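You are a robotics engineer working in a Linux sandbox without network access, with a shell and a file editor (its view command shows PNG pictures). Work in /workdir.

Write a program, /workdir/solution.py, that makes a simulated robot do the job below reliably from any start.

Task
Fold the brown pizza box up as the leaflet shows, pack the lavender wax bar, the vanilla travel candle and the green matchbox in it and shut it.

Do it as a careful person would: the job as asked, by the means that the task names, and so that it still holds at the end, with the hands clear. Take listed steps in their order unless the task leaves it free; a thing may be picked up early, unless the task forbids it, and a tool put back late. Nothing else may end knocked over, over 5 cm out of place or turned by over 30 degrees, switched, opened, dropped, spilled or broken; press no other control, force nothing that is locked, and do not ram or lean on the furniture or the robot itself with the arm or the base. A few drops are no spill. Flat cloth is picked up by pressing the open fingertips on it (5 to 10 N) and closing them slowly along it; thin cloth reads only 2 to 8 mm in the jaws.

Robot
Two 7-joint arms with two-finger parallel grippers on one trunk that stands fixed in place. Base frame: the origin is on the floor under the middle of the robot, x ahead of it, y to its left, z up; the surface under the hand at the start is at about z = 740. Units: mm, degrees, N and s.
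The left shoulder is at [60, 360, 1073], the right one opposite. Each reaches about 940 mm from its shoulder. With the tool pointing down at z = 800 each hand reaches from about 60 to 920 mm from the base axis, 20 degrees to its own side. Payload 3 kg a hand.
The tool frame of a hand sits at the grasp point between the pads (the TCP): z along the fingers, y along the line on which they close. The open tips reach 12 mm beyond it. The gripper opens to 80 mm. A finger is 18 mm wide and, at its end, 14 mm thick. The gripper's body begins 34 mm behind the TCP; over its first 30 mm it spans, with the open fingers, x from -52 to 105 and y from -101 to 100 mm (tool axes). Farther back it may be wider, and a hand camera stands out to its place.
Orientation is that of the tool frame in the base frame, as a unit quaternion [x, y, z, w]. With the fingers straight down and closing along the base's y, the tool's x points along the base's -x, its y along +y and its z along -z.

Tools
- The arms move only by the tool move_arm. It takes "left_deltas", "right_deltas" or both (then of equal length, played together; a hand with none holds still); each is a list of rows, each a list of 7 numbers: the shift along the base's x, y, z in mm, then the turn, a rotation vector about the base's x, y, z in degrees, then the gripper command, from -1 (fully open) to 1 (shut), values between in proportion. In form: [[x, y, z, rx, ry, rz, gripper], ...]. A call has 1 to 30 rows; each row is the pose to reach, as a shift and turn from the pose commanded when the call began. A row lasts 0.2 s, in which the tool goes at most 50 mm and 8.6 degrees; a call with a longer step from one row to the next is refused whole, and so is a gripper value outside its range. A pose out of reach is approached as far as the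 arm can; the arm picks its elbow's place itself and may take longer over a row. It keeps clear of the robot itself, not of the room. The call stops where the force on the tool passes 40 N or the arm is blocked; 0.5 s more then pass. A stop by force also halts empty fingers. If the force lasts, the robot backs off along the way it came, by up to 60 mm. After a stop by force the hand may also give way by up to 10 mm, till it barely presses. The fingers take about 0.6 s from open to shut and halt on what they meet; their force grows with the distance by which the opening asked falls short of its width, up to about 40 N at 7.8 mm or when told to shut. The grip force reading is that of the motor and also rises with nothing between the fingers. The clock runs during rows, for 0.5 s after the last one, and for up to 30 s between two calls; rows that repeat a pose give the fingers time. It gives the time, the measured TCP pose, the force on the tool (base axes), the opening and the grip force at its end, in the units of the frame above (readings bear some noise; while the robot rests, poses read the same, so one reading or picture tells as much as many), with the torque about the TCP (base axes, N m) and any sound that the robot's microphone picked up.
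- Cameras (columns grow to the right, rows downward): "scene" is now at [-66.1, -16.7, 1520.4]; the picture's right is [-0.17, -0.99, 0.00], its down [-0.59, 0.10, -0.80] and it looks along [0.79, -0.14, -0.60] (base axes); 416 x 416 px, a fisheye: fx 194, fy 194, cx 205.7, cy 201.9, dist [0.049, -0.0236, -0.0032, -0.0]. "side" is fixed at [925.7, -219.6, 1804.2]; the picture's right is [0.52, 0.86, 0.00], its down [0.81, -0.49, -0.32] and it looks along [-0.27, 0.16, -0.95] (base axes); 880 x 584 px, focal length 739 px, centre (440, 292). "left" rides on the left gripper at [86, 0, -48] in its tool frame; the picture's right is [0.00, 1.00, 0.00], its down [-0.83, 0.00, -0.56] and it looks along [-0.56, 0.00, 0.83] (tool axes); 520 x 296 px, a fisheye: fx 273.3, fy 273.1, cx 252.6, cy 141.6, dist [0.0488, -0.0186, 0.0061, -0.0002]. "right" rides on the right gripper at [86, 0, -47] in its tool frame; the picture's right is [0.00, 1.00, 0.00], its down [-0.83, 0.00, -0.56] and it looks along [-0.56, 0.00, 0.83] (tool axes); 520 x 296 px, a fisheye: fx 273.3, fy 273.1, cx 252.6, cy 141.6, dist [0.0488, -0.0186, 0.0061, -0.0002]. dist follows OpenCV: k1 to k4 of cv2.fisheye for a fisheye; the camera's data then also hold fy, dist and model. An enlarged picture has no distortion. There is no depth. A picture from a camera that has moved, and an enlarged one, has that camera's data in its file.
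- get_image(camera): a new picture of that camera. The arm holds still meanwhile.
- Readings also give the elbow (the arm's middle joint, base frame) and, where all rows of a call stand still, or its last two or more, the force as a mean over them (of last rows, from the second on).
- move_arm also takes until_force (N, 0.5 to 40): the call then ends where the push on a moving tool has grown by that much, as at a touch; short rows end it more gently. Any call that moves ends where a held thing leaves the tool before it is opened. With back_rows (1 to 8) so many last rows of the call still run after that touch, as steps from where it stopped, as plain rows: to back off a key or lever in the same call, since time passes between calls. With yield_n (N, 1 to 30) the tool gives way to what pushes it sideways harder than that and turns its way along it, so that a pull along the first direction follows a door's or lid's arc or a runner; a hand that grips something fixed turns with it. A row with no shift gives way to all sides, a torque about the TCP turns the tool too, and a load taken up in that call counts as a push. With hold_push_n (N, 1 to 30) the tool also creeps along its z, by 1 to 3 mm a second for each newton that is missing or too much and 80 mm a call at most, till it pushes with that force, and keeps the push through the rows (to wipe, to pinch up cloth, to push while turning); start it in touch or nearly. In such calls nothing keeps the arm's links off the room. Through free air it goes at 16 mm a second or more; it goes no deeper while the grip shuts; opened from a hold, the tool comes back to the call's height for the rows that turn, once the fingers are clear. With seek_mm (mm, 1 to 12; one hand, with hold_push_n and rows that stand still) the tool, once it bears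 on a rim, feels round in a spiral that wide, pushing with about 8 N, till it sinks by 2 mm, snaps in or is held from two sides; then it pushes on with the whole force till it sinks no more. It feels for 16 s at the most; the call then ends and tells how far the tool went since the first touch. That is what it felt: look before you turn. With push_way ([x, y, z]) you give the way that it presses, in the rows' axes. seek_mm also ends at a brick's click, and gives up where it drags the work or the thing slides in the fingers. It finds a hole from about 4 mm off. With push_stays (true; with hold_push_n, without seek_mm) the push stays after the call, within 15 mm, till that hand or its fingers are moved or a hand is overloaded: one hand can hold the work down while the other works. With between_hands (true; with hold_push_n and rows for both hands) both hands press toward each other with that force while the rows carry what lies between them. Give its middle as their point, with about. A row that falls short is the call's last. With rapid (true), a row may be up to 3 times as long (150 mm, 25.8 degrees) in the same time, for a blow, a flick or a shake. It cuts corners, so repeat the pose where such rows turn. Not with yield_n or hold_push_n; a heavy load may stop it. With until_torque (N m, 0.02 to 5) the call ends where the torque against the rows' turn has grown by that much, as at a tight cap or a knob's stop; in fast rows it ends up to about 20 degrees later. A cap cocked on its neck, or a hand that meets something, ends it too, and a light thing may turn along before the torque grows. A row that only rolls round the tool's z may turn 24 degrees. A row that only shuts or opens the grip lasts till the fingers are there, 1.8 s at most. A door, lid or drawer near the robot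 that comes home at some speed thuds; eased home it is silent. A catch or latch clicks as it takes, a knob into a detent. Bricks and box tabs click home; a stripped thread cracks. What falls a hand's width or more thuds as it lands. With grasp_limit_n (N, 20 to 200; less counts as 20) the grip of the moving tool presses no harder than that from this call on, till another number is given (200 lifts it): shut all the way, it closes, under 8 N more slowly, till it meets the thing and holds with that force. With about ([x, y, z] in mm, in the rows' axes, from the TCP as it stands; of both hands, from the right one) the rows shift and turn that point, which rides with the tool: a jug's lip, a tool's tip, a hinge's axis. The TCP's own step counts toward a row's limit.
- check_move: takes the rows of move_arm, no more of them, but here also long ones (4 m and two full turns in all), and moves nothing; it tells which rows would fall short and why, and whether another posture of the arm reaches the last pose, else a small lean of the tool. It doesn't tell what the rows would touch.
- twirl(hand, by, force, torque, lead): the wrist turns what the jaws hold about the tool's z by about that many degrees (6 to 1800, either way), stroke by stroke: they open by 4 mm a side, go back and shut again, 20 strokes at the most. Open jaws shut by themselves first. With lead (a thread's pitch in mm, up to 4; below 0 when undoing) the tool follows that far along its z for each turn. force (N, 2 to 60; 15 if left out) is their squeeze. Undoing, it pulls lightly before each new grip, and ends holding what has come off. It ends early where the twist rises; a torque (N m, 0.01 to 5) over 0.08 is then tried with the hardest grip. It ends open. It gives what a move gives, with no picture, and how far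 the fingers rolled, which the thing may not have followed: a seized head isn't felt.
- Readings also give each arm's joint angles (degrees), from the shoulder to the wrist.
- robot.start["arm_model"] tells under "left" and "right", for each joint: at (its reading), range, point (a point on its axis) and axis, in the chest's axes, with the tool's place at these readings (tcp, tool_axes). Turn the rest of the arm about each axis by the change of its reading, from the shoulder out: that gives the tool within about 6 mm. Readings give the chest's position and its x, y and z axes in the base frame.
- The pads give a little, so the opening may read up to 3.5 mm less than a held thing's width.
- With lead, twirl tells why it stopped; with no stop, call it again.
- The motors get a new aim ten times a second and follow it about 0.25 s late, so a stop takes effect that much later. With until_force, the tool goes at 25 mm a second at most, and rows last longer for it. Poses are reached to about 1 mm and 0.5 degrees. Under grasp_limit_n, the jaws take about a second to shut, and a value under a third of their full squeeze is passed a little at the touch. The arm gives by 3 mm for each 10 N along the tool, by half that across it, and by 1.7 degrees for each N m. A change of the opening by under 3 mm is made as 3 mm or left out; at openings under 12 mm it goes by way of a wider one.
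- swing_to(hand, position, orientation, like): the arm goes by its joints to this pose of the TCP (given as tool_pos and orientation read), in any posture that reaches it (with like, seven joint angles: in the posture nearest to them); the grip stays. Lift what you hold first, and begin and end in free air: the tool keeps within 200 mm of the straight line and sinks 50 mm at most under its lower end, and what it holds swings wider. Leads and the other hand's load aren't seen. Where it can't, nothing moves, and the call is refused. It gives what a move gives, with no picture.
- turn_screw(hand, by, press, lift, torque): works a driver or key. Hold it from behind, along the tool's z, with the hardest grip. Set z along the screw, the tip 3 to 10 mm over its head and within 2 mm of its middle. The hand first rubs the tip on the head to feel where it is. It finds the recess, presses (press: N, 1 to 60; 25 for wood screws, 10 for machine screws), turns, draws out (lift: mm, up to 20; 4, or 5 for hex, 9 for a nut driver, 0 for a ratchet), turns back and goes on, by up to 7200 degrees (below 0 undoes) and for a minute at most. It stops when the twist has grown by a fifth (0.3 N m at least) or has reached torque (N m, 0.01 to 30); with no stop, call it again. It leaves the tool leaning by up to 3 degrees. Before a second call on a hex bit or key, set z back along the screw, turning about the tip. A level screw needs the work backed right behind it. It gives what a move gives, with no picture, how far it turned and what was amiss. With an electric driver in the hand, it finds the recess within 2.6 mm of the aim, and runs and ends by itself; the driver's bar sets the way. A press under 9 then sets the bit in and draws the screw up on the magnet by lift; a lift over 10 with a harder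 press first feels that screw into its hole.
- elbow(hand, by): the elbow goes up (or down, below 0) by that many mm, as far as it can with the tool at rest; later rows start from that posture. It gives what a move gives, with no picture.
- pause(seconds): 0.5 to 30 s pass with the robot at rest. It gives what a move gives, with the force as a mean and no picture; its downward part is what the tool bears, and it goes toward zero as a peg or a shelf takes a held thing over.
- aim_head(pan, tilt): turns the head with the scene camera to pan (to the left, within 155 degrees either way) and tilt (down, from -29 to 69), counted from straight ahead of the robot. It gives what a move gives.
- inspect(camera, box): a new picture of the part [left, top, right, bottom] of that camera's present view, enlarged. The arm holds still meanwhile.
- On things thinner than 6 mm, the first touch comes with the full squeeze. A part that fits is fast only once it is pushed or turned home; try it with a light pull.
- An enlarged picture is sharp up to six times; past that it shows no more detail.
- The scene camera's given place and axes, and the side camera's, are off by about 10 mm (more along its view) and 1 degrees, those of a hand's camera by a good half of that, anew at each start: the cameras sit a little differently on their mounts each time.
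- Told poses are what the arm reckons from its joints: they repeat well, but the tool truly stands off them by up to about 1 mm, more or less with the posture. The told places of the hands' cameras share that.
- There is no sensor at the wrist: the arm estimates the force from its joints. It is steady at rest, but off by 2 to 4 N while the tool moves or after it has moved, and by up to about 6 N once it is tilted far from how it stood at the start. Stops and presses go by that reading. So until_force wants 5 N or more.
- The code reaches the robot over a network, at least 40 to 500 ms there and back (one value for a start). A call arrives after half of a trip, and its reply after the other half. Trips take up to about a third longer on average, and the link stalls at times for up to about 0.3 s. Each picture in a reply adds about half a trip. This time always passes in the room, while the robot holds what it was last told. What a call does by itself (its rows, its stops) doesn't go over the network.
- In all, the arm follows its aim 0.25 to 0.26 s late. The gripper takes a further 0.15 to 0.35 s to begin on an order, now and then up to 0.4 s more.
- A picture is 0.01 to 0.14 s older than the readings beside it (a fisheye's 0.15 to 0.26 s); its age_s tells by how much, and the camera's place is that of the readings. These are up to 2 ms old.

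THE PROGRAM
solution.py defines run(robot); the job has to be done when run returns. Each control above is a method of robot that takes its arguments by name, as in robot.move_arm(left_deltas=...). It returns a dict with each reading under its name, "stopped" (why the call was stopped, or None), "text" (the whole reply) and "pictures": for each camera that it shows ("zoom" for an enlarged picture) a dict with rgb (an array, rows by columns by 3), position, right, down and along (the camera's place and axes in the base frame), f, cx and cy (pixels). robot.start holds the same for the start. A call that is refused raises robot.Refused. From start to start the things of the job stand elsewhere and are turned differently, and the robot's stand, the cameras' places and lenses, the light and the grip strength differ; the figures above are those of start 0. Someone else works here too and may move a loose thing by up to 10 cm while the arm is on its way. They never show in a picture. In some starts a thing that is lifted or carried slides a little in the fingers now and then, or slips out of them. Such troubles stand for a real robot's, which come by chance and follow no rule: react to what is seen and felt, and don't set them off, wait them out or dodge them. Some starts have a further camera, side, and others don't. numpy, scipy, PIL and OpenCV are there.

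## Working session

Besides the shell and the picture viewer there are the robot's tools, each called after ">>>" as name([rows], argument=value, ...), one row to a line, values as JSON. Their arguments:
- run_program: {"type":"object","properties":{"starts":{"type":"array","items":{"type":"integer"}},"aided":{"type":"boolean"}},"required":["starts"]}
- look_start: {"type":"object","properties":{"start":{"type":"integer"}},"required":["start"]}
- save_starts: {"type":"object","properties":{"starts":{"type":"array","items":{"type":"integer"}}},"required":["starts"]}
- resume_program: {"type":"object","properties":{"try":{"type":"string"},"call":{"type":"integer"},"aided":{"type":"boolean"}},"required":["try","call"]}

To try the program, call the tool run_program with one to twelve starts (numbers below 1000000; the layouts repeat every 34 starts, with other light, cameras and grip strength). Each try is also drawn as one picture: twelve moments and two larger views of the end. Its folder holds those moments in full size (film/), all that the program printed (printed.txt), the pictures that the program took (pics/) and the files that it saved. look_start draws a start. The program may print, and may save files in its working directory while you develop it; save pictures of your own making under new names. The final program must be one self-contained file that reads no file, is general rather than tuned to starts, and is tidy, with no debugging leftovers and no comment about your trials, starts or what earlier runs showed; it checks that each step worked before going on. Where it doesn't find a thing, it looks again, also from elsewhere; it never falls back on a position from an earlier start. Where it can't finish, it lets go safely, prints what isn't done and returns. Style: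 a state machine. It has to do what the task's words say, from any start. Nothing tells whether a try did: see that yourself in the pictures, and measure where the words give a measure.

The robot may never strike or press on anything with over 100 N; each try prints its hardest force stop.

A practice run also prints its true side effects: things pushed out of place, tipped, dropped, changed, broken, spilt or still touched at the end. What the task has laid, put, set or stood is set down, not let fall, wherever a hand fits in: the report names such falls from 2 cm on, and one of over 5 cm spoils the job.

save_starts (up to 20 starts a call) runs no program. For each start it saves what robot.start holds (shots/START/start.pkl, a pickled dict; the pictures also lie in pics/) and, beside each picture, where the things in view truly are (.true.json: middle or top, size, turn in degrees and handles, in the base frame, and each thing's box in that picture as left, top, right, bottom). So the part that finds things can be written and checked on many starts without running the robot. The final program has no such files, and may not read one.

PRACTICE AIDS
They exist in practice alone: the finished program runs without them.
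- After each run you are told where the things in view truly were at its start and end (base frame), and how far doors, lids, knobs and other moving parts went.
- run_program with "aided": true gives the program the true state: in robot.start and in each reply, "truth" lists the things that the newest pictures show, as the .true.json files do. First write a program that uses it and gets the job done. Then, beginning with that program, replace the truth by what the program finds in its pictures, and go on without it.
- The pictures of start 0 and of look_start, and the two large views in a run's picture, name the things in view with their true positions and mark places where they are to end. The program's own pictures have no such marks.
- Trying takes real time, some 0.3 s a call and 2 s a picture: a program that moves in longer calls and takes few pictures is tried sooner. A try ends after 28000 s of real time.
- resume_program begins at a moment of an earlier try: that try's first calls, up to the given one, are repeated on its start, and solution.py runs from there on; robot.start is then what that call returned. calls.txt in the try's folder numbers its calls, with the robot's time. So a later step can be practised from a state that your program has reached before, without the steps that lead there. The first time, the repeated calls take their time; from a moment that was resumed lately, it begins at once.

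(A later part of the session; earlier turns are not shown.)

```bash
cd /workdir; cat src/a_base.py
```

```text
"""Folds the flat pizza box up as its leaflet shows, packs three goods in it and shuts it.

The job is a state machine. Each state compares what the cameras last showed with its goal and
either passes on to the next state or makes one more attempt, clears the hands and looks again.

Box frame: the origin is on the table under the middle of the box's floor, u points away from the
robot, v toward the lid and z up. Lengths are in mm, angles in degrees and forces in N.
"""
import contextlib
import enum
from collections import Counter, namedtuple

import cv2
import numpy as np
from scipy.spatial.transform import Rotation

LEFT, RIGHT = HANDS = ('left', 'right')
NEAR, FAR = -1, 1
OPEN, SHUT = -1.0, 1.0
X, Y, Z = np.eye(3)

TABLE = 740.0    # height of the table top
CARD = 3.0       # thickness of the card
CREASE = 1.4     # height of the flat blank's creases over the table
GIVE = 0.42      # how far a hand gives way for each newton
TIP = 12 * Z     # the middle of the fingertips, in the tool frame
FINGER = (9, 14)  # half of a finger's width, and its thickness


class Snag(Exception):
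    """An attempt was cut short; the hands have to be cleared before the next one."""


class Slipped(Snag):
    """What lay between the fingers has left them."""


class GiveUp(Exception):
    """The job cannot be finished."""


# ---------------------------------------------------------------------------- geometry

def vec(*values):
    return np.array(values, float)


def unit(vectors):
    return vectors / np.maximum(np.linalg.norm(vectors, axis=-1, keepdims=True), 1e-9)


def dots(a, b):
    return (a * b).sum(-1)


def sin(angle):
    return np.sin(np.radians(angle))


def cos(angle):
    return np.cos(np.radians(angle))


def heading(azimuth):
    return vec(cos(azimuth), sin(azimuth), 0)


def spoke(angle):
    """The direction in the box's v-z plane that lies `angle` above +v."""
    return vec(0, cos(angle), sin(angle))


def turn(axis, angle):
    return cv2.Rodrigues(np.asarray(axis) * np.radians(angle))[0]


def between(start, end, count):
    """`count` even steps after `start`, the last of them at `end`."""
    return np.linspace(start, end, count + 1)[1:]


def stance(camera, lean=0, toward=None):
    """Fingers down, the hand's camera toward one azimuth and its body leaning toward another."""
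    toward = camera if toward is None else toward
    return turn(heading(toward + 90), lean) @ turn(Z, camera - 180) @ np.diag([-1.0, 1.0, -1.0])


def lowest_point(axes):
    """The lowest point of the shut fingertips, in the tool frame."""
    return TIP - X * FINGER[0] * np.sign(axes[2, 0]) * (abs(axes[2, 0]) > 0.02)


def gap(width):
    """The gripper command for an opening."""
    return 1 - np.clip(width, 0, 80) / 40


class Pose(namedtuple('Pose', 'at axes grip')):
    """A TCP place, the tool's axes and a gripper command (None keeps the present one)."""

    def shifted(self, by):
        return self._replace(at=self.at + by)

    def gripping(self, grip):
        return self._replace(grip=grip)


# ---------------------------------------------------------------------------- the blank

Panel = namedtuple('Panel', 'parent crease out outline')


def side_panels(side):
    """The side wall, its two ears and the lid's wing on the near or the far side."""
    name, out = ('near', 180) if side == NEAR else ('far', 0)

    def mirrored(*points):
        return [(side * u, v) for u, v in points]

    return {
        f'{name} side': Panel('floor', (side * 81.5, 0), out, mirrored(
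            (81.5, -83.3), (129.6, -83.3), (129.6, 83.3), (81.5, 83.3))),
        f'{name} back ear': Panel(f'{name} side', (side * 106, 83.3), 90, mirrored(
            (84.5, 83.3), (127.5, 83.3), (127.5, 119), (118, 138.5), (84.5, 138.5))),
        f'{name} front ear': Panel(f'{name} side', (side * 106, -83.3), 270, mirrored(
            (84.5, -83.3), (127.5, -83.3), (127.5, -123), (118, -142), (84.5, -142))),
        f'{name} wing': Panel('lid', (side * 77, 216), out, mirrored(
            (77, 141.5), (85, 143), (93, 149), (101, 158), (116.5, 185), (116.5, 276), (77, 291))),
    }


def strip(half, start, end, half_at_end=None):
    half_at_end = half if half_at_end is None else half_at_end
    return [(-half, start), (half, start), (half_at_end, end), (-half_at_end, end)]


# Every panel of the flat blank, after its parent: a point on its crease, the azimuth in which it
# lies from there, and its outline.
PANELS = {
    'floor': Panel(None, None, None, strip(81.5, -86.5, 86.5)),
    'front wall': Panel('floor', (0, -86.5), 270, strip(82.5, -86.5, -134.6)),
    'wall top': Panel('front wall', (0, -134.6), 270, strip(80.5, -134.6, -141.4)),
    'inner wall': Panel('wall top', (0, -141.4), 270, strip(78.5, -141.4, -186.6, 76)),
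    'back wall': Panel('floor', (0, 86.5), 90, strip(81.5, 86.5, 134.7)),
    'lid': Panel('back wall', (0, 134.7), 90, strip(77, 134.7, 297.6)),
    'flap': Panel('lid', (0, 297.6), 90, strip(72, 297.6, 338, 60.5)),
    **side_panels(NEAR),
    **side_panels(FAR),
}


def named(side, part):
    return f"{'near' if side == NEAR else 'far'} {part}"


class Box:
    """Where the box lies and how far each panel is folded up from its parent."""

    def __init__(self, x=0.0, y=0.0, yaw=0.0, angles=None):
        self.x, self.y, self.yaw = x, y, yaw
        self.angles = dict(angles or {name: 0.0 for name in PANELS if name != 'floor'})
        self.axes = turn(Z, yaw)
        self.origin = vec(x, y, TABLE)

    def __getitem__(self, panel):
        return self.angles[panel]

    def folded(self, angles):
        return Box(self.x, self.y, self.yaw, {**self.angles, **angles})

    def to_base(self, place):
        return self.origin + np.asarray(place, float) @ self.axes.T

    def to_box(self, place):
        return (np.asarray(place, float) - self.origin) @ self.axes

    def pose(self, place, axes, grip=SHUT, point=TIP):
        """The pose that puts a point of the tool at a place, with place and axes in the box frame."""
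        axes = self.axes @ axes
        return Pose(self.to_base(place) - axes @ point, axes, grip)

    def mounts(self):
        """For each panel, the turn and shift that take its flat outline to the base frame."""
        mounts = {'floor': (self.axes, self.origin + CREASE * Z)}
        for name, angle in self.angles.items():
            panel = PANELS[name]
            axes, origin = mounts[panel.parent]
            fold, crease = turn(heading(panel.out - 90), angle), vec(*panel.crease, 0)
            mounts[name] = axes @ fold, origin + axes @ (crease - fold @ crease)
        return mounts

    def locate(self, panel, u, v, z=0):
        """Where a point of the flat blank is now, in the box frame."""
        axes, origin = self.mounts()[panel]
        return self.to_box(origin + axes @ vec(u, v, z))


Good = namedtuple('Good', 'name length width height hue spot camera')

# The goods in packing order, each with its hue (from green to purple), its place in the box and
# the way the hand faces there.
GOODS = (Good('lavender wax bar', 100, 44, 18, 1, (30, 10), 270),
         Good('vanilla travel candle', 54, 54, 21, 0, (-35, -21), 180),
         Good('green matchbox', 56, 37, 17, -1, (-34, 39), 270))


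# ---------------------------------------------------------------------------- the arms

class Arms:
    """Moves the hands along poses in the base frame and keeps the newest readings."""

    def __init__(self, robot):
        self.robot = robot
        self.reading = robot.start
        self.clicks = 0
        self.aims = {hand: Pose(*self.place(hand), gap(self.opening(hand))) for hand in HANDS}

    def place(self, hand):
        return (vec(*self.reading[f'{hand}_tool_pos']),
                Rotation.from_quat(self.reading[f'{hand}_orientation']).as_matrix())

    def point(self, hand, point=TIP):
        at, axes = self.place(hand)
        return at + axes @ point

    def force(self, hand):
        return vec(*self.reading[f'{hand}_contact_force'])

    def opening(self, hand):
        return self.reading[f'{hand}_opening']

    def call(self, control, **arguments):
        """Runs a control that gives readings, and raises Snag if it was stopped or fell short."""
        try:
            self.reading = getattr(self.robot, control)(**arguments)
        except self.robot.Refused as refusal:
            raise Snag(str(refusal)) from refusal
        self.clicks += (self.reading.get('heard') or '').count('click')
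        if self.reading['stopped'] or (control == 'move_arm' and 'out of reach' in self.reading['text']):
            for hand, aim in self.aims.items():
                halted = self.reading[f'{hand}_grasp_force'] < 2
                self.aims[hand] = Pose(*self.place(hand), gap(self.opening(hand)) if halted else aim.grip)
            why = (self.reading['stopped'] or 'out of reach').split(' (the readings')[0].split(';')[0]
            raise Slipped(why) if 'left the tool' in why else Snag(why)

    def play(self, rows, **options):
        """Plays one pose a row for each hand in `rows`; the shorter list waits at its end."""
        count = max(map(len, rows.values()))
        for first in range(0, count, 30):
            for hand, poses in rows.items():
                start = self.aims[hand]
                part = [poses[min(i, len(poses) - 1)] for i in range(first, min(first + 30, count))]
                options[f'{hand}_deltas'] = [
                    [*map(float, pose.at - start.at),
                     *map(float, np.degrees(Rotation.from_matrix(pose.axes @ start.axes.T).as_rotvec())),
                     float(pose.grip)] for pose in part]
                self.aims[hand] = part[-1]
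            self.call('move_arm', **options)

    def line(self, hand, poses, step, swing):
        """Rows that lead straight from pose to pose, by at most `step` mm and `swing` degrees."""
        start, rows = self.aims[hand], []
        for pose in poses:
            grip = start.grip if pose.grip is None else pose.grip
            shift = pose.at - start.at
            twist = Rotation.from_matrix(pose.axes @ start.axes.T).as_rotvec()
            count = max(np.linalg.norm(shift) / step, np.degrees(np.linalg.norm(twist)) / swing, 1)
            rows += [Pose(start.at + shift * t, Rotation.from_rotvec(twist * t).as_matrix() @ start.axes, grip)
                     for t in between(0, 1, int(np.ceil(count)))]
            start = rows[-1]
        return rows

    def go(self, step=40, swing=8, **options):
        """Leads each hand given as a keyword through a pose or a list of poses; other keywords go to move_arm."""
        paths = {hand: options.pop(hand) for hand in HANDS if hand in options}
        self.play({hand: self.line(hand, [path] if isinstance(path, Pose) else path, step, swing)
                   for hand, path in paths.items()}, **options)

    def move(self, hand, *poses, **options):
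        self.go(**{hand: list(poses)}, **options)

    def shift(self, hand, by, **options):
        self.move(hand, self.aims[hand].shifted(by), **options)

    def grip(self, hand, grip, **options):
        self.move(hand, self.aims[hand].gripping(grip), **options)

    def settle(self):
        """With both hands free, takes over the measured place of one that isn't where it is thought to be."""
        for hand, aim in self.aims.items():
            if np.linalg.norm(self.place(hand)[0] - aim.at) > 2.5:
                self.aims[hand] = Pose(*self.place(hand), aim.grip)

    def wait(self, seconds):
        self.call('pause', seconds=seconds)

    def raise_elbow(self, hand):
        """An elbow swings outward near the other arm; this brings it back over the table."""
        self.call('elbow', hand=hand, by=300)

    def spread_right_elbow(self):
        """Lowers the right elbow outward, which turns that forearm away from the left wrist."""
        before = self.reading['right_elbow'][1]
        if before > -310:
            self.call('elbow', hand=RIGHT, by=-30)
            if self.reading['right_elbow'][1] > before:
                self.raise_elbow(RIGHT)


class Holder:
    """The right hand's shut fingers pressing the blank on the table against the left hand's push."""

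    PRESS = 22

    def __init__(self, arms, box, v, lean):
        self.arms = arms
        axes = stance(270, lean)

        def at(z):
            return box.pose((0, v, z), axes, point=lowest_point(axes))

        arms.move(RIGHT, at(130))
        arms.spread_right_elbow()
        arms.move(RIGHT, at(70), at(CARD + 3))
        arms.move(RIGHT, at(CARD - 12 * GIVE), step=2)
        for _ in range(2):
            arms.play({RIGHT: self.rows(vec(0, 0, 0), 2)})

    def rows(self, push, count):
        """Rows that keep up the press and balance a push felt by the other hand."""
        change = (self.arms.force(RIGHT) - vec(-push[0], -push[1], self.PRESS)) * GIVE * 0.8
        return [self.arms.aims[RIGHT].shifted(change * t) for t in between(0, 1, count)]


class Lever:
    """An outer face of one hand's shut fingers, working on the free edge of a level panel.

    Places are (outward, up) from the panel's crease and tell where the face's lower edge is.
    """

    def __init__(self, arms, box, hand, axes, crease, out, width, holder=None):
        self.arms, self.hand, self.width, self.holder = arms, hand, width, holder
        self.axes = box.axes @ axes
        self.out = box.axes @ heading(out)
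        self.crease = box.to_base((*crease, CREASE))
        self.point = lowest_point(axes)
        inward = -self.out @ self.axes[:, :2]
        face = np.argmax(np.abs(inward))
        self.point[face] = FINGER[face] * np.sign(inward[face])

    def pose(self, place, offset=0):
        at = self.crease + self.out * place[0] + Z * place[1] + offset
        return Pose(at - self.axes @ self.point, self.axes, SHUT)

    def place(self):
        at = self.arms.point(self.hand, self.point) - self.crease
        return vec(at @ self.out, at[2])

    def push(self):
        return self.arms.force(self.hand) @ self.out

    def corner(self, angle, reach=None):
        """A point on the panel's outer face, by default at its free edge."""
        reach = self.width if reach is None else reach
        return reach * vec(cos(angle), sin(angle)) + CARD / 2 * vec(sin(angle), -cos(angle))

    def force_for(self, push):
        """A force with the given outward part. It points at the holder, so that nothing spins, as
        nearly as the friction on the card's edge allows."""
        if not self.holder:
            return push * self.out
        apart = (self.arms.point(self.hand, self.point) - self.arms.point(RIGHT)) * vec(1, 1, 0)
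        aside = apart - self.out * (apart @ self.out)
        slant = min(np.linalg.norm(aside) / max(apart @ self.out, 1), 0.7)
        return push * self.out + np.clip(push * slant, -5.5, 5.5) * unit(aside)

    def stroke(self, poses, push):
        rows = {RIGHT: self.holder.rows(self.force_for(push), len(poses))} if self.holder else {}
        self.arms.play({**rows, self.hand: poses})

    def feel_table(self):
        """Touches the flat panel from above; gives the table's place under it as this arm reckons."""
        inside = self.width - 20
        self.arms.move(self.hand, self.pose((inside, 60)), self.pose((inside, 6)))
        self.arms.move(self.hand, self.pose((inside, -1)), step=1)
        level = self.place()[1] - CARD
        self.arms.move(self.hand, self.pose((inside, 6)), self.pose((self.width + 7, 6)), step=8)
        return level

    def pry(self, start, top, level, push):
        """Presses on the panel's edge with the fingertips at `level`, takes it up by friction from
        `start` to `top` degrees and lets it back."""
        home = vec(self.corner(start)[0] + 2, level)
        offset = vec(0, 0, 0)

        def lack(wanted):
            return (self.arms.force(self.hand) - self.force_for(wanted)) * GIVE * 0.8 * vec(1, 1, 0)

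        def along(angle, extra):
            return self.pose(home + self.corner(angle) - self.corner(start), offset + extra)

        self.arms.move(self.hand, self.pose(home + vec(4, 0)), step=3)
        for tries in range(12):
            felt = self.push()
            if felt > push - max(1, tries / 3):
                break
            wanted = min(push, felt + 7) if felt >= 2.5 else 0
            change = lack(wanted) if wanted else -3 * self.out
            change[2] = np.clip(0.7 * (level + 0.5 - self.place()[1]), -1, 1)
            self.stroke([along(start, change / 2), along(start, change)], wanted or 2)
            offset += change
        else:
            raise Snag('the edge was not felt')
        stops = np.linspace(start, top, int((top - start) / 16) + 2)
        for last, angle in zip(stops, stops[1:]):
            change = np.clip(lack(push), -2, 2)
            self.stroke([along(last + (angle - last) * t, change * t) for t in between(0, 1, 4)], push)
            offset += change
        here, clear = along(top, 0), self.pose(home + vec(10, 8))
        self.stroke([here.shifted((clear.at - here.at) * t) for t in between(0, 1, 8)], 0)

    def bend(self, start, top, overlap, seconds):
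        """Pushes a raised panel from `start` over to `top` degrees and holds it there.

        The card springs back to about 0.6 of that angle.
        """
        def contact(angle):
            if angle < 90:
                return self.corner(angle) - vec(0, overlap)
            return self.corner(angle, self.width - overlap)

        def load(angle):
            moment = min(8 * max(angle - start, 0), 230 + 0.4 * angle)
            return moment / (self.width - overlap) * vec(sin(angle), -cos(angle))

        outside = contact(start) + vec(6, 0)
        self.arms.move(self.hand, self.pose((outside[0] + 2, 70)))
        self.arms.move(self.hand, self.pose(outside), step=10)
        error = vec(0, 0)
        stops = np.linspace(start, top, int((top - start) / 20) + 2)
        for last, angle in zip(stops, stops[1:]):
            self.stroke([self.pose(contact(a) - GIVE * load(a) + error) for a in between(last, angle, 4)],
                        load(angle)[0])
            error += 0.7 * (contact(angle) - self.place())
        self.arms.wait(seconds)
        rest, extra = 0.6 * (top - 15) - 10, error - GIVE * load(top)
        self.stroke([self.pose(contact(a) + extra * (a - rest) / (top - rest))
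                     for a in between(top, rest, 9)], 0)
```

```bash
cd /workdir; cat src/b_sight.py
```

```text
# ---------------------------------------------------------------------------- seeing

CAMERA_SPREAD = {'scene': (10, 1), LEFT: (5, 0.6), RIGHT: (5, 0.6)}  # how far each may be off, in place and turn
MIDDLE = (620, 20)  # of the stretch of table that both hands reach


class View:
    """A picture and its camera. `errors` tells for each camera how far it sits off its told pose,
    as a shift and a turn."""

    def __init__(self, camera, picture, errors):
        self.camera, self.picture, self.errors = camera, picture, errors
        self.axes = np.column_stack([picture[key] for key in ('right', 'down', 'along')])
        self.mount = self.axes if camera in HANDS else np.eye(3)
        self.colour = np.log(cv2.GaussianBlur(picture['rgb'].astype(np.float32), (0, 0), 0.7) + 8)
        self.brown = self.colour[..., 0] - self.colour[..., 2]
        self.light = self.colour.mean(2)

    def eye(self):
        return vec(*self.picture['position']) + self.mount @ self.errors[self.camera][:3]

    def project(self, points):
        picture = self.picture
        ray = (points - self.eye()) @ (turn(self.mount @ self.errors[self.camera][3:], 1) @ self.axes)
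        if picture.get('model') == 'fisheye':
            aside = np.maximum(np.hypot(ray[..., 0], ray[..., 1]), 1e-9)
            angle = np.arctan2(aside, ray[..., 2])
            scale = angle * np.polyval([*picture['dist'][::-1], 1], angle ** 2) / aside
        else:
            scale = 1 / np.maximum(ray[..., 2], 1)
        focus = picture['f'], picture.get('fy', picture['f'])
        return ray[..., :2] * scale[..., None] * focus + (picture['cx'], picture['cy'])

    def shows(self, pixels, margin=3):
        return ((pixels > margin) & (pixels < vec(*self.brown.shape[::-1]) - 1 - margin)).all(-1)

    @staticmethod
    def read(image, pixels):
        """The image at a two-dimensional array of pixels."""
        return cv2.remap(image, pixels.astype(np.float32), None, cv2.INTER_LINEAR, borderMode=cv2.BORDER_REPLICATE)


class Outline:
    """Points spread along the edges of all the panels."""

    def __init__(self, spacing=6):
        owners, frames = [], []
        self.bounds = np.zeros((len(PANELS), 3, 7))
        for owner, panel in enumerate(PANELS.values()):
            corners = np.array([vec(*corner, 0) for corner in panel.outline])
            for k, (a, b) in enumerate(zip(corners, np.roll(corners, -1, 0))):
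                out = unit(np.cross(b - a, Z))
                out *= np.sign(out @ (a - corners.mean(0)))
                self.bounds[owner, :, k] = out[0], out[1], -out @ a
                count = int(np.linalg.norm(b - a) / spacing)
                for t in (np.arange(count) + 0.5) / max(count, 1):
                    owners.append(owner)
                    frames.append((a + (b - a) * t, unit(b - a), out, Z))
        self.owner, self.frames = np.array(owners), np.array(frames)
        u, v = np.abs(self.frames[:, 0, 0]), self.frames[:, 0, 1]
        self.frames[(v < -186) & (u > 26) & (u < 63), 0, 1] -= 3  # the inner wall's tabs

    def placed(self, box):
        """Each point's place, the way along its edge, the way out of its panel and the panel's normal."""
        axes, origins = map(np.array, zip(*box.mounts().values()))
        frames = self.frames @ axes[self.owner].transpose(0, 2, 1)
        frames[:, 0] += origins[self.owner]
        return frames.transpose(1, 0, 2), axes, origins

    def first_hits(self, axes, origins, eye, targets):
        """The panel that each ray from the eye through a target meets first, and how far behind the target."""
        start = (eye - origins)[:, None] @ axes
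        way = (targets - eye) @ axes
        reach = -start[..., 2] / np.where(way[..., 2] == 0, 1e-9, way[..., 2])
        hits = start + reach[..., None] * way
        hits[..., 2] = 1
        reach[((hits @ self.bounds).max(2) > 0) | (reach < 0)] = np.inf
        return reach.argmin(0), (reach.min(0) - 1) * np.linalg.norm(targets - eye, axis=1)


OUTLINE = Outline()


class Edges:
    """The outline's points at which a view should show an edge: a rim against the background, or a
    step from card to card."""

    def __init__(self, view, placed):
        (points, along, out, normals), axes, origins = placed
        self.view, eye = view, view.eye()
        across = np.cross(unit(points - eye), along)
        length, across = np.linalg.norm(across, axis=1), unit(across)
        across *= np.sign(dots(across, out))[:, None]
        panels, behind = OUTLINE.first_hits(axes, origins, eye, np.vstack([points - 2 * across, points + 5 * across]))
        count = len(points)
        rim = np.isinf(behind[count:])
        thickness = across * (rim * CARD / 2 * np.abs(dots(across, normals)))[:, None]
        pixels = view.project(np.stack([points + thickness, points + thickness + along, points + thickness + across]))
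        self.index = np.flatnonzero((panels[:count] == OUTLINE.owner) & np.isfinite(behind[:count])
                                    & (behind[count:] > 9) & (length > 0.4) & view.shows(pixels[0]))
        pixels = pixels[:, self.index]
        self.points, self.across = points[self.index], across[self.index]
        self.thickness, self.pixels = thickness[self.index], pixels[0]
        self.rim = rim[self.index]
        self.weight = length[self.index] * np.where(self.rim, 1, 0.5)
        self.normals = unit(pixels[1] - pixels[0])[:, ::-1] * (1, -1)
        self.normals *= np.sign(dots(self.normals, pixels[2] - pixels[0]))[:, None]

    def contrast(self, shifts, half):
        """How clear an edge is at each shift along the normals; 1 is the least that counts as one."""
        if not len(self.index):
            return np.zeros((0, len(shifts)))

        def step(image):
            inner, outer = (self.view.read(image, self.pixels[:, None] + self.normals[:, None] * (shifts + by)[:, None])
                            for by in (-half, half))
            return inner - outer

        return np.where(self.rim[:, None], step(self.view.brown) / 0.14, np.abs(step(self.view.light)) / 0.09)

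    def support(self):
        """For each point, from -1 to 1, whether the picture has an edge there."""
        return sum(np.clip(self.contrast(vec(0), half)[:, 0] - 1, -1, 1) for half in (2, 4.5)) / 2

    def match(self, reach):
        """The pixels of the edges found within `reach` along the normals, and how much each counts."""
        shifts = np.arange(-reach, reach + 1.0)
        contrast = self.contrast(shifts, 1.5)
        peaks = (contrast[:, 1:-1] >= contrast[:, :-2]) & (contrast[:, 1:-1] >= contrast[:, 2:])
        merit = peaks * np.minimum(contrast[:, 1:-1], 3) / (1 + (shifts[1:-1] / reach) ** 2)
        rows, best = np.arange(len(merit)), merit.argmax(1) + 1
        before, peak, after = (contrast[rows, best + by] for by in (-1, 0, 1))
        shift = shifts[best] + np.clip((after - before) / np.maximum(2 * (2 * peak - before - after), 1e-6), -1, 1)
        return self.pixels + self.normals * shift[:, None], self.weight * np.clip(merit[rows, best - 1] - 0.5, 0, 1)


def edges_in(views, box):
    placed = OUTLINE.placed(box)
    return [Edges(view, placed) for view in views]


def evidence(views, box):
    return sum(edges.weight @ edges.support() for edges in edges_in(views, box))


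def agreement(views, box):
    """The share of the box's edges that the views show where they should be, and the panels whose edges they miss."""
    seen, count = np.zeros((2, len(PANELS)))
    for edges in edges_in(views, box):
        np.add.at(seen, OUTLINE.owner[edges.index], edges.weight * (edges.support() > 0))
        np.add.at(count, OUTLINE.owner[edges.index], edges.weight)
    return seen.sum() / max(count.sum(), 100), [name for name, s, c in zip(PANELS, seen, count) if c > 12 and s < 0.4 * c]


def refine(views, box, reaches, slack, cameras=()):
    """Fits the box to the edges near where it should show them, by robust least squares.

    `slack` tells how many degrees each panel may be off; the errors of `cameras` are fitted too.
    """
    panels, errors = list(slack), views[0].errors
    values = vec(box.x, box.y, box.yaw, *(box[panel] for panel in panels), *(e for c in cameras for e in errors[c]))
    usual = np.concatenate([values[:3 + len(panels)], np.zeros(6 * len(cameras))])
    spread = vec(50, 50, 20, *slack.values(), *(s for c in cameras for s in np.repeat(CAMERA_SPREAD[c], 3)))

    def taken(values):
        errors.update(zip(cameras, values[3 + len(panels):].reshape(-1, 6)))
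        return Box(*values[:3], {**box.angles, **dict(zip(panels, values[3:]))})

    for reach in reaches:
        sets = edges_in(views, taken(values))
        found, weights = zip(*(edges.match(reach) for edges in sets))

        def misses(values):
            points = OUTLINE.placed(taken(values))[0][0]
            return np.concatenate([dots(edges.view.project(points[edges.index] + edges.thickness) - pixels, edges.normals)
                                   for edges, pixels in zip(sets, found)])

        miss = misses(values)
        slopes = np.column_stack([(misses(values + 0.1 * way) - miss) / 0.1 for way in np.eye(len(values))])
        change = np.zeros(len(values))
        for _ in range(4):
            weight = 0.3 * np.concatenate(weights) / (1 + ((miss + slopes @ change) / (reach / 4)) ** 2)
            change = np.linalg.solve(slopes.T * weight @ slopes + np.diag(spread ** -2),
                                     (usual - values) / spread ** 2 - slopes.T @ (weight * miss))
        values = values + change
    return taken(values)


def search(views, box, reach, swing):
    """Tries the box, folded as it is, at all places within `reach` and all turns within `swing`."""
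    steps = np.arange(-reach, reach + 1, 12.0)
    shifts = np.stack(np.meshgrid(steps, steps, [0.0]), -1).reshape(-1, 1, 3)
    best = -np.inf, box
    for yaw in box.yaw + np.arange(-swing, swing + 1, 5):
        score = np.zeros(len(shifts))
        for edges in edges_in(views, Box(box.x, box.y, yaw, box.angles)):
            points, across = edges.points[edges.rim][::4], edges.across[edges.rim][::4]
            if len(points):
                inner, outer = (edges.view.project(points + by * across + shifts) for by in (-14, 14))
                step = edges.view.read(edges.view.brown, inner) - edges.view.read(edges.view.brown, outer)
                score += (np.clip(step - 0.1, -0.1, 0.6) * edges.view.shows(inner) * edges.view.shows(outer)).sum(1)
        if score.max() > best[0]:
            best = score.max(), Box(*(box.origin + shifts[score.argmax(), 0])[:2], yaw, box.angles)
    return best[1]


def scan(views, box, panels):
    """Tries panels at all angles, parents first, and keeps what the views bear out best."""
    def best(panel, trials):
        return max([box, *map(box.folded, trials)],
                   key=lambda trial: evidence(views, trial) - min(0.4 * abs(trial[panel] - box[panel]), 6))

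    for panel in [name for name in box.angles if name in panels and name != 'inner wall']:
        tied = ('wall top', 'inner wall') if panel == 'wall top' else (panel,)
        step = 2 if panel in ('back wall', 'lid') else 4
        box = best(panel, [dict.fromkeys(tied, angle) for angle in np.arange(0, 109, step)])
        if panel == 'lid':  # the two creases can trade their angles while the lid's end stays where it is
            box = best(panel, [{'back wall': box['back wall'] + by, 'lid': box['lid'] - 1.3 * by}
                               for by in np.arange(-24, 25, 3)])
    return box


def track(views, box, expected):
    """The box as the views show it, given how it was and the angles that were worked toward."""
    slack = {name: 6 if name in expected else 3 for name in box.angles}

    def guesses():
        starts = [box.folded(expected), box] if expected else [box]
        yield from starts
        yield from (search(views, start, 132, 30) for start in starts)

    fits = []
    for guess in guesses():
        fit = refine(views, scan(views, refine(views, guess, (12, 8, 5), {}), expected), (6, 4, 3), slack)
        share, astray = agreement(views, fit)
        if astray and share > 0.55:
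            fit = refine(views, scan(views, fit, astray), (6, 4, 3), slack)
            share, astray = agreement(views, fit)
        fits.append(fit)
        if share > 0.88 and not astray:
            break
    return max(fits, key=lambda fit: evidence(views, fit))


def find_table_edge(views, box):
    """The x at which the brownish floor gives way to the blue table top in the hands' views."""
    xs, profile = np.arange(box.x - 350, box.x - 60), 0
    for view in (view for view in views if view.camera in HANDS):
        ys = view.eye()[1] + view.axes[1, 2] * np.arange(-50, 600, 4)
        pixels = view.project(np.stack(np.broadcast_arrays(xs[:, None], ys, TABLE), -1))
        brown, shown = view.read(view.brown, pixels), view.shows(pixels)
        profile += (np.clip(brown[:-4] - brown[4:], 0, 0.2) * shown[:-4] * shown[4:] * (brown[4:] < 0)).sum(1)
    return xs[np.argmax(np.convolve(profile, [1, 2, 1], 'same'))] + 2


Find = namedtuple('Find', 'place azimuth foot tilt clarity')


def silhouette(good):
    """Points on a good's outline where its own colour shows, and the outward way at each."""
    if good.length == good.width:
        out = np.array([heading(azimuth) for azimuth in range(0, 360, 18)])
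        return out * good.width / 2, out
    half = vec(good.length, good.width, 0) / 2
    marks = [(half * (end, t, 0), end * X) for end in (-1, 1) for t in (-0.7, -0.25, 0.25, 0.7)]
    marks += [(half * (t, side, 0), side * Y) for side in (-1, 1) for t in (-0.85, -0.6, 0.6, 0.85)]
    return map(np.array, zip(*marks))


def standing_height(good, tilt):
    return good.length * sin(tilt) + good.height * cos(tilt)


def stands_out(good, inner, outer):
    """How clearly a step between two log colours leads from that good to its background."""
    def purple(colour):
        return (colour[..., 0] + colour[..., 2]) / 2 - colour[..., 1]

    step = inner - outer
    if good.hue:
        return np.minimum(good.hue * purple(step), good.hue * purple(inner)) / 0.12
    return np.maximum((step[..., 0] - step[..., 2]) / 0.2, step.mean(-1) / 0.4) * (purple(outer) < 0.1)


def find_good(views, good, middle, reach, foot=TABLE, tilt=0):
    """The place within `reach` (along x and y) of `middle` at which the views show a good best, if it
    rests at the height `foot` and slopes down by `tilt` toward its azimuth."""
    points, out = silhouette(good)

    def marks_in(view, places, azimuth, margin):
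        axes = turn(Z, azimuth) @ turn(Y, tilt)
        way, up = out @ axes.T, good.height * axes[:, 2]
        inner, outer = (places + points @ axes.T + up / 2 + by * way for by in (-margin, margin))
        outer[dots(view.eye() - outer, way) > 0] -= up
        inner, outer = view.project(inner), view.project(outer)
        steps = stands_out(good, view.read(view.colour, inner), view.read(view.colour, outer))
        return np.tanh(np.maximum(steps, 0)) * view.shows(outer)

    alike = good.length == good.width and not tilt
    spans, azimuths = np.broadcast_to(reach, 2), [0] if alike else range(0, 360 if tilt else 180, 20)
    place = vec(*middle[:2], foot + standing_height(good, tilt) / 2)
    for step in (8, 3, 1, 0.5):
        xs, ys = (np.arange(-span, span + step / 2, step) for span in spans)
        places = place + np.stack(np.meshgrid(xs, ys, [0.0]), -1).reshape(-1, 1, 3)
        marks = np.array([np.hstack([marks_in(view, places, azimuth, 2.5 + step / 2) for view in views])
                          for azimuth in azimuths])
        turned, shifted = np.unravel_index(marks.mean(2).argmax(), marks.shape[:2])
        place, azimuth = places[shifted, 0], azimuths[turned]
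        spans, azimuths = (step, step), [0] if alike else azimuth + step * np.arange(-2, 2.1, 0.5)
    return Find(place, azimuth, foot, tilt, np.sort(marks[turned, shifted])[:marks.shape[2] // 2].mean())


class Sight:
    """Takes the pictures, and keeps what is known about the cameras and the table."""

    def __init__(self, robot, arms):
        self.robot = robot
        self.errors = {camera: np.zeros(6) for camera in CAMERA_SPREAD}
        self.calibrated = False
        self.table_edge = None
        self.expected, self.goal = {}, None
        self.views, self.first_sighting = [], None
        arms.call('aim_head', pan=8, tilt=48)
        arms.wait(0.5)
        self.overview = self.take('scene')

    def take(self, camera):
        return View(camera, self.robot.get_image(camera=camera)['pictures'][camera], self.errors)

    def zoom(self, points):
        """An enlarged view from the head that takes in these points."""
        pixels = self.overview.project(np.array(points, float))
        middle, half = (pixels.min(0) + pixels.max(0)) / 2, np.ptp(pixels, axis=0).max() / 2
        frame = np.clip([middle - half, middle + half], 0, self.overview.brown.shape[::-1]).astype(int)
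        return View('scene', self.robot.inspect(camera='scene', box=frame.ravel().tolist())['pictures']['zoom'], self.errors)

    def zoom_on(self, box):
        return self.zoom(box.to_base([(u, v, z) for u in (-150, 150) for v in (-210, 360) for z in (0, 60)]))

    def hand_views(self):
        return [self.take(hand) for hand in HANDS]

    def expect(self, angles):
        """Notes the angles that the next attempt works toward."""
        self.expected.update(angles)

    def expect_move(self, goal):
        self.goal = goal

    def find_box(self, box):
        """The box as it is now, given how it was; None if it isn't seen."""
        if self.calibrated:
            guess = (self.goal or box).folded(box.angles)
            self.views = [self.zoom_on(guess), *self.hand_views()]
            found = track(self.views, guess, self.expected)
        else:
            self.views = [self.zoom([(x, y, TABLE) for x in (400, 900) for y in (-400, 520)]), *self.hand_views()]
            self.errors.update({camera: np.zeros(6) for camera in self.errors})
            found = search(self.views, Box(*MIDDLE), 264, 50)
            found = refine(self.views, found, (24, 16, 10, 6, 4, 3), {}, list(self.errors))
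        if agreement(self.views, found)[0] < 0.68:
            return None
        self.expected, self.goal = {}, None
        if not self.first_sighting:
            self.first_sighting = self.views, found
            self.table_edge = find_table_edge(*self.first_sighting)
        return found

    def calibrate(self, views, box):
        """Fits the cameras' errors to views of the flat blank from many sides."""
        views = [self.zoom_on(box), *views]
        found = refine(views, box, (16, 10, 6, 4, 3, 3), {}, list(self.errors))
        if agreement(views, found)[0] < 0.72:
            raise Snag('the views of the flat box do not agree')
        self.calibrated = True
        self.table_edge = find_table_edge(*self.first_sighting)
        return found

    @staticmethod
    def clearest(finds):
        best = max(finds, key=lambda find: find.clarity)
        return best if best.clarity > 0.52 else None

    def find_at_box(self, good, box):
        """Where the newest views show a good lying in the box or leaning on one of its walls."""
        head, _, right = self.views
        lying = [find_good([view], good, box.origin, 60, TABLE + CARD) for view in self.views]
        leaning = [find_good([head, right], good, box.origin, 140, TABLE + CARD, tilt) for tilt in range(25, 76, 10)]
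        return self.clearest(lying + leaning)

    def find_on_table(self, good, box):
        middle, reach = vec(self.table_edge + 200, box.y - 290), vec(200, 400)
        corners = [(*middle + reach * (x, y), TABLE) for x in (-1, 1) for y in (-1, 1)]
        return self.clearest(find_good([view], good, middle, reach) for view in (self.zoom(corners), self.take(RIGHT)))

    def find_below(self, good, found):
        """Where the right hand's camera now shows a good that was found before."""
        return self.clearest([find_good([self.take(RIGHT)], good, found.place, 110, found.foot, found.tilt)])
```

```bash
cd /workdir; sed -n 1,340p src/c_job.py
```

```text
# ---------------------------------------------------------------------------- the job

class Roller:
    """The right hand's jaws, astride the front wall, rolling the inner wall over and into its slots."""

    def __init__(self, arms, box):
        self.arms, self.box = arms, box

    def jaws(self, outside, z, width):
        """The jaws with the rear finger's pad so far outside the front crease and the tips at height z."""
        return self.box.pose((0, -86.5 - outside + width / 2, z), stance(180), gap(width))

    def leading(self, outside, up):
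        """The jaws open, with the leading finger's outer face at a place from the front crease."""
        return self.jaws(outside + 63, up + CREASE, 50)

    @staticmethod
    def on_inner_wall(angle, reach, crease):
        """A place on the inner wall, folded by `angle` from the upright front wall."""
        return -crease - reach * sin(angle) + 1.5 * cos(angle), 48 + reach * cos(angle) + 1.5 * sin(angle)

    def height(self):
        return self.box.to_box(self.arms.point(RIGHT))[2]

    def insist(self, *poses, despite=Snag, **options):
        """The wall slips and snaps between the jaws as it folds; that is no reason to let it go."""
        for _ in range(3):
            with contextlib.suppress(despite):
                return self.arms.move(RIGHT, *poses, **options)
            poses = poses[-1:]

    def roll(self):
        """Stands the front wall up and folds the inner wall down until its tabs near the floor."""
        arms, box = self.arms, self.box
        folded = box['wall top'] + box['inner wall']
        room = 10
        if folded < 35:
            arms.move(RIGHT, self.leading(112, 100), self.leading(112, 6), self.leading(108, 6))
            reaches = [(a, np.interp(a, (6, 40, 105), (100, 88, 84))) for a in between(6, 105, 18)]
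            arms.move(RIGHT, *[self.leading(reach * cos(a), reach * sin(a)) for a, reach in reaches])
        elif folded < 85:
            places = [Box(angles={**box.angles, 'front wall': a}).locate('inner wall', 0, -180, -CARD / 2)
                      for a in np.linspace(box['front wall'] - 15, 88, 12)]
            poses = [self.leading(-86.5 - v, z - CREASE) for _, v, z in places]
            arms.move(RIGHT, poses[0].shifted(40 * Z), *poses)
        else:  # a push on the bent inner wall would drive it onto the ears
            room = 3
            poses = [self.jaws(1.5 + 44 * cos(a), max(CREASE + 44 * sin(a), 36), 66)
                     for a in np.linspace(box['front wall'] - 20, 91, 12)]
            arms.move(RIGHT, poses[0].shifted(70 * Z), *poses)
        if folded < 85:
            overs = [(a, np.interp(a, (30, 78, 90), (43, 50, 45))) for a in range(36, 91, 6) if a > folded]
            self.insist(*[self.leading(*self.on_inner_wall(*over, 3)) for over in overs], despite=Slipped)
        sag = 2
        for angle, outside in ((105, 10), (115, 8), (125, 6), (135, 4), (150, 2.5)):
            inside, up = self.on_inner_wall(angle, np.interp(angle, (105, 150), (29, 34)), 6.8)
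            outside = min(outside, room)
            self.insist(self.jaws(outside, up + CREASE - sag, outside - inside), despite=Slipped, step=2)
            sag = np.clip(GIVE * arms.force(RIGHT)[2], 0, 7)

    def squeeze(self):
        """Squeezes the two walls together. The tabs scrape over the floor, so it is done low down,
        and in several goes if need be."""
        for _ in range(5):
            width = min(max(self.arms.opening(RIGHT) + 5, 18), 28)
            self.insist(self.jaws(2, self.height(), width), self.jaws(2, 7, width), step=2)
            shut = self.jaws(1.5, self.height(), max(width - 8, 10)).gripping(SHUT)
            self.insist(*[shut.shifted(rise * Z) for rise in np.linspace(0, 2, 8)], grasp_limit_n=200)
            if self.arms.opening(RIGHT) < 7:
                raise Snag('the rolled wall is not in the fingers')
            if self.arms.opening(RIGHT) < 11.5:
                return

    def press_home(self):
        """Drives the tabs down into their slots, and presses the wall's top level with the palm."""
        arms = self.arms

        def astride(z, width):
            return self.box.pose((0, -82.8, z), stance(180), gap(width))

        self.insist(astride(self.height(), 18), astride(11, 18), step=3)
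        self.insist(astride(11, 0), grasp_limit_n=20)
        with contextlib.suppress(Snag):
            for z in (5, 0, -4, -7):
                if arms.clicks < 2 and arms.force(RIGHT)[2] < 30:
                    self.insist(astride(z, 0), despite=Slipped, step=1)
        self.insist(arms.aims[RIGHT].gripping(gap(12)))
        with contextlib.suppress(Snag):
            for z in (-6, -9, -11):
                if arms.force(RIGHT)[2] < 26:
                    self.insist(astride(z, 12), despite=Slipped, step=1)
        self.insist(astride(12, 15), step=3)

    def leave(self):
        self.arms.move(RIGHT, self.jaws(8, 12, 24) if self.arms.clicks else self.jaws(26, 12, 60))
        self.arms.shift(RIGHT, 80 * Z)


class LidPoses:
    """Poses of the hands on the lid while it is being shut; `rise` is its slope above level."""

    def __init__(self, box):
        self.box = box

    @staticmethod
    def crease(wall):
        return vec(0, 86.5, CREASE) + 48.2 * spoke(wall)

    def behind(self, wall, lid, clearance=0):
        """The left fingers on the lid's outer face, near its end."""
        slope = wall + lid
        place = self.crease(wall) + 164.4 * spoke(slope) + 1.5 * spoke(slope - 90) - 16 * spoke(max(slope, 45))
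        return self.box.pose(place + 25 * X + clearance, stance(90, 45), point=TIP - FINGER[0] * X)

    def on_flap(self, rise, flap, clearance=0):
        """The right fingers on the flap's outer face."""
        slope = 180 - rise
        place = self.crease(89) + 162.9 * spoke(slope) + 20 * spoke(slope + flap) + 1.5 * spoke(slope + flap - 90)
        return self.box.pose(place - 25 * X + clearance, stance(270, np.interp(rise, (10, 36), (35, 22))),
                             point=TIP - FINGER[0] * X)

    def astride(self, rise, clearance=0):
        """The open left hand, with one finger behind the back wall and the other on the lid."""
        lean = rise + 8.5
        return self.box.pose(vec(30, 88.5, 38) + 40 * spoke(180 - lean) + clearance, stance(180, lean, 90), OPEN)


class State(enum.Enum):
    """The states in their order; the value says what is not done while a state lasts."""
    SURVEY = 'finding the flat box'
    PLACE = 'bringing the flat box to the table\'s edge'
    CALIBRATE = 'lining the cameras up'
    RAISE_SIDES = 'raising the sides'
    BEND_SIDES = 'standing the sides up'
    EARS = 'folding the ears in'
    RAISE_FRONT = 'raising the front wall'
    LOCK_FRONT = 'locking the inner wall'
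    SHIFT = 'bringing the lid within reach'
    WINGS = 'folding the lid\'s wings up'
    FLAP = 'folding the lid\'s flap up'
    BACK_WALL = 'folding the back wall up'
    PACK = 'packing the goods'
    SHUT_LID = 'shutting the lid'
    DONE = 'nothing'


class Job:
    """One method for each state: it returns True once its goal is seen to be met, and otherwise
    makes one attempt at the first thing that is missing."""

    def __init__(self, robot):
        self.arms = Arms(robot)
        self.sight = Sight(robot, self.arms)
        self.box = None
        self.attempts = Counter()
        self.packed, self.last_set_down = set(), None
        self.room_to_open = 30

    def step(self, state):
        """Runs a state once and gives the state that follows."""
        self.room_to_open = {State.LOCK_FRONT: 45, State.PACK: 10}.get(state, 30)
        try:
            if getattr(self, state.name.lower())():
                return list(State)[list(State).index(state) + 1]
        except Snag as snag:
            print(f'{state.value}: {snag}')
        self.look()
        return state

    def look(self):
        """Clears the hands and finds the box anew, from other places if need be."""
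        for aside in (vec(0, 0, 0), vec(-60, 110, 30), vec(-60, -110, 30)):
            self.clear_hands(aside)
            found = self.sight.find_box(self.box)
            if found:
                self.box = found
                return
        raise GiveUp('could not find the box')

    def attempt(self, what, limit=5):
        """Counts an attempt, and tells how many came before it."""
        self.attempts[what] += 1
        if self.attempts[what] > limit:
            raise GiveUp(f'could not {what}')
        return self.attempts[what] - 1

    # ------------------------------------------------------------------------ common moves

    def outlook(self, hand):
        """Where a hand waits, with its camera on the box."""
        x, y = (self.box.x, self.box.y) if self.box else MIDDLE
        if hand == LEFT:
            return Pose(vec(x, y + 250, TABLE + 280), stance(90), OPEN)
        return Pose(vec(x, y - 190, TABLE + 280), stance(270), OPEN)

    def clear_hands(self, aside=0):
        """Lets go, backs both hands off and takes them to their outlooks."""
        arms = self.arms
        for _ in range(5):
            try:
                busy = [hand for hand in HANDS if arms.aims[hand].at[2] < TABLE + 220 or arms.opening(hand) < 75]
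                holding = {hand: arms.aims[hand].gripping(gap(arms.opening(hand) + self.room_to_open))
                           for hand in busy if arms.opening(hand) > 1.2 and arms.aims[hand].grip > gap(arms.opening(hand) - 1)}
                if holding:
                    arms.go(**holding)
                if arms.reading['right_elbow'][1] < -420:
                    arms.raise_elbow(RIGHT)
                if busy:
                    arms.go(**{hand: self.way_out(arms.aims[hand]) for hand in busy})
                for hand in busy:
                    arms.raise_elbow(hand)
                arms.go(grasp_limit_n=200, **{hand: [self.outlook(hand).shifted(aside)] * 3 for hand in HANDS})
                return arms.settle()
            except Snag as snag:
                print(f'clearing the hands: {snag}')
        raise GiveUp('could not clear the hands')

    @staticmethod
    def way_out(aim):
        """Poses that back a hand off along its fingers, gently at first, and then lift it."""
        poses = [aim.shifted(-back * aim.axes[:, 2]) for back in (3, 6, 10, 20, 40)]
        return poses + [poses[-1].shifted(max(TABLE + 230 - poses[-1].at[2], 0) * Z)]

    def pinch_side(self, hand, side, v, lean, height=26, splay=0):
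        """Takes a standing side wall by its faces and holds it `splay` degrees outward."""
        axes = turn(Y, side * splay) @ stance(90 if hand == LEFT else 270, lean)
        u = side * (81.5 + height * np.tan(np.radians(splay)))
        self.arms.move(hand, self.box.pose((u + side * 6, v, 130), axes, gap(40)),
                       self.box.pose((u + side * 6, v, 70), axes, gap(40)),
                       self.box.pose((u, v, height), axes, gap(40)))
        self.arms.grip(hand, SHUT)
        if not 1.2 < self.arms.opening(hand) < 8:
            raise Snag('the side wall is not in the fingers')

    def release_side(self, hand):
        self.arms.grip(hand, gap(32))
        self.arms.shift(hand, 60 * Z)

    def drag_blank(self, slack=1):
        """Tells whether the blank lies square at the table's edge, and otherwise drags it there."""
        box, arms = self.box, self.arms
        goal = Box(self.sight.table_edge + 85, 135)
        miss = goal.origin - box.origin
        if abs(miss[0]) < 10 * slack and abs(miss[1]) < 15 * slack and abs(box.yaw) < 2.5 * slack:
            return True
        self.attempt('drag the flat box into place', 9)

        def poses(t, z):
            there = Box(*(box.origin + miss * t)[:2], box.yaw * (1 - t))
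            return {hand: there.pose((0, v, z), axes, point=lowest_point(axes))
                    for hand, v, axes in ((LEFT, 210, stance(90, 10)), (RIGHT, -112, stance(270, 15)))}

        def go(steps, **options):
            arms.go(**{hand: [step[hand] for step in steps] for hand in HANDS}, **options)

        pressed = CARD - 4 * GIVE
        go([poses(0, 60), poses(0, CARD + 4)])
        go([poses(0, pressed)], step=1.5)
        count = int((np.linalg.norm(miss) + 2 * abs(box.yaw)) / 4) + 1
        self.sight.expect_move(goal)
        go([poses(t, pressed) for t in between(0, 1.08, count)])
        return False

    def slide_tray(self, behind_edge, y, slack=1):
        """Tells whether the tray stands square at a place, and otherwise slides it there."""
        box, goal = self.box, Box(self.sight.table_edge + behind_edge, y)
        miss = goal.origin - box.origin
        if abs(miss[0]) < 6 * slack and abs(miss[1]) < 10 * slack and abs(box.yaw) < 3 + slack:
            return True
        self.attempt('slide the tray along', 12)
        self.pinch_side(LEFT, NEAR, 20, 10)
        self.sight.expect_move(goal)
        self.arms.move(LEFT, goal.pose((-81.5, 20, 27), stance(90, 10)), step=15, swing=2)
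        self.release_side(LEFT)
        return False

    def left_lever(self, panel, along, axes, holder_at, holder_lean):
        """Presses the blank down with the right hand and brings the left over a side, wing or flap."""
        box, (_, crease, out, outline) = self.box, PANELS[panel]
        width = max(vec(*corner, 0) @ heading(out) for corner in outline) - vec(*crease, 0) @ heading(out)
        crease = (along, crease[1]) if out == 90 else (crease[0], along)
        over = vec(*crease, 100) + (width + 10) * heading(out)
        self.arms.move(LEFT, box.pose((over[0], max(over[1] + 40, holder_at + 200), 110), axes))
        self.arms.raise_elbow(LEFT)
        holder = Holder(self.arms, box, holder_at, holder_lean)
        self.arms.move(LEFT, box.pose(over + 40 * Y, axes))
        return Lever(self.arms, box, LEFT, axes, crease, out, width, holder)

    def leave_lever(self):
        arms = self.arms
        arms.shift(LEFT, 60 * Z)
        arms.shift(LEFT, vec(0, 120, 40))
        arms.shift(RIGHT, 10 * Z, step=3)

    def raise_panel(self, panel, lever, push):
        """Pries a flat panel up far enough for the fingers to get behind it."""
        edge = lever.crease + lever.out * lever.width
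        if self.sight.table_edge - edge[0] > 7:
            lever.arms.move(LEFT, lever.pose((lever.width + 7, 50)), lever.pose((lever.width + 7, -2)))
            lever.pry(0, 57, -10, push - 5)
            return
        level = lever.feel_table()
        if self.box[panel] < 5:
            lever.pry(0, 31, level, push)
        lever.pry(8, 57, level + 1.2, push - 5)

    # ------------------------------------------------------------------------ the states

    def survey(self):
        return self.box is not None

    def place(self):
        """Drags the blank square to the table's edge, with its near side overhanging."""
        return self.drag_blank()

    def calibrate(self):
        """Looks at the flat blank with the hands turned, which shows how each camera sits."""
        if self.sight.calibrated:
            return True
        self.attempt('line the cameras up', 3)
        views = self.sight.hand_views()
        for turned, back in ((180, -90), (0, 90)):
            self.arms.go(**{hand: [Pose(self.outlook(hand).at + back * X, stance(turned), OPEN)] * 3
                            for hand in HANDS})
            views += self.sight.hand_views()
            self.arms.go(**{hand: [self.outlook(hand)] * 3 for hand in HANDS})
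        self.box = self.sight.calibrate(views, self.box)
        return True

    def raise_sides(self):
        for side, v, lean in ((NEAR, 44, 23), (FAR, 28, 15)):
            panel = named(side, 'side')
            if self.box[panel] < 17:
                if not self.drag_blank(2.5):
                    return False
                self.attempt(f'raise the {panel}')
                self.sight.expect({panel: 26})
                self.raise_panel(panel, self.left_lever(panel, v, stance(90, lean), -v, 24), 13)
```

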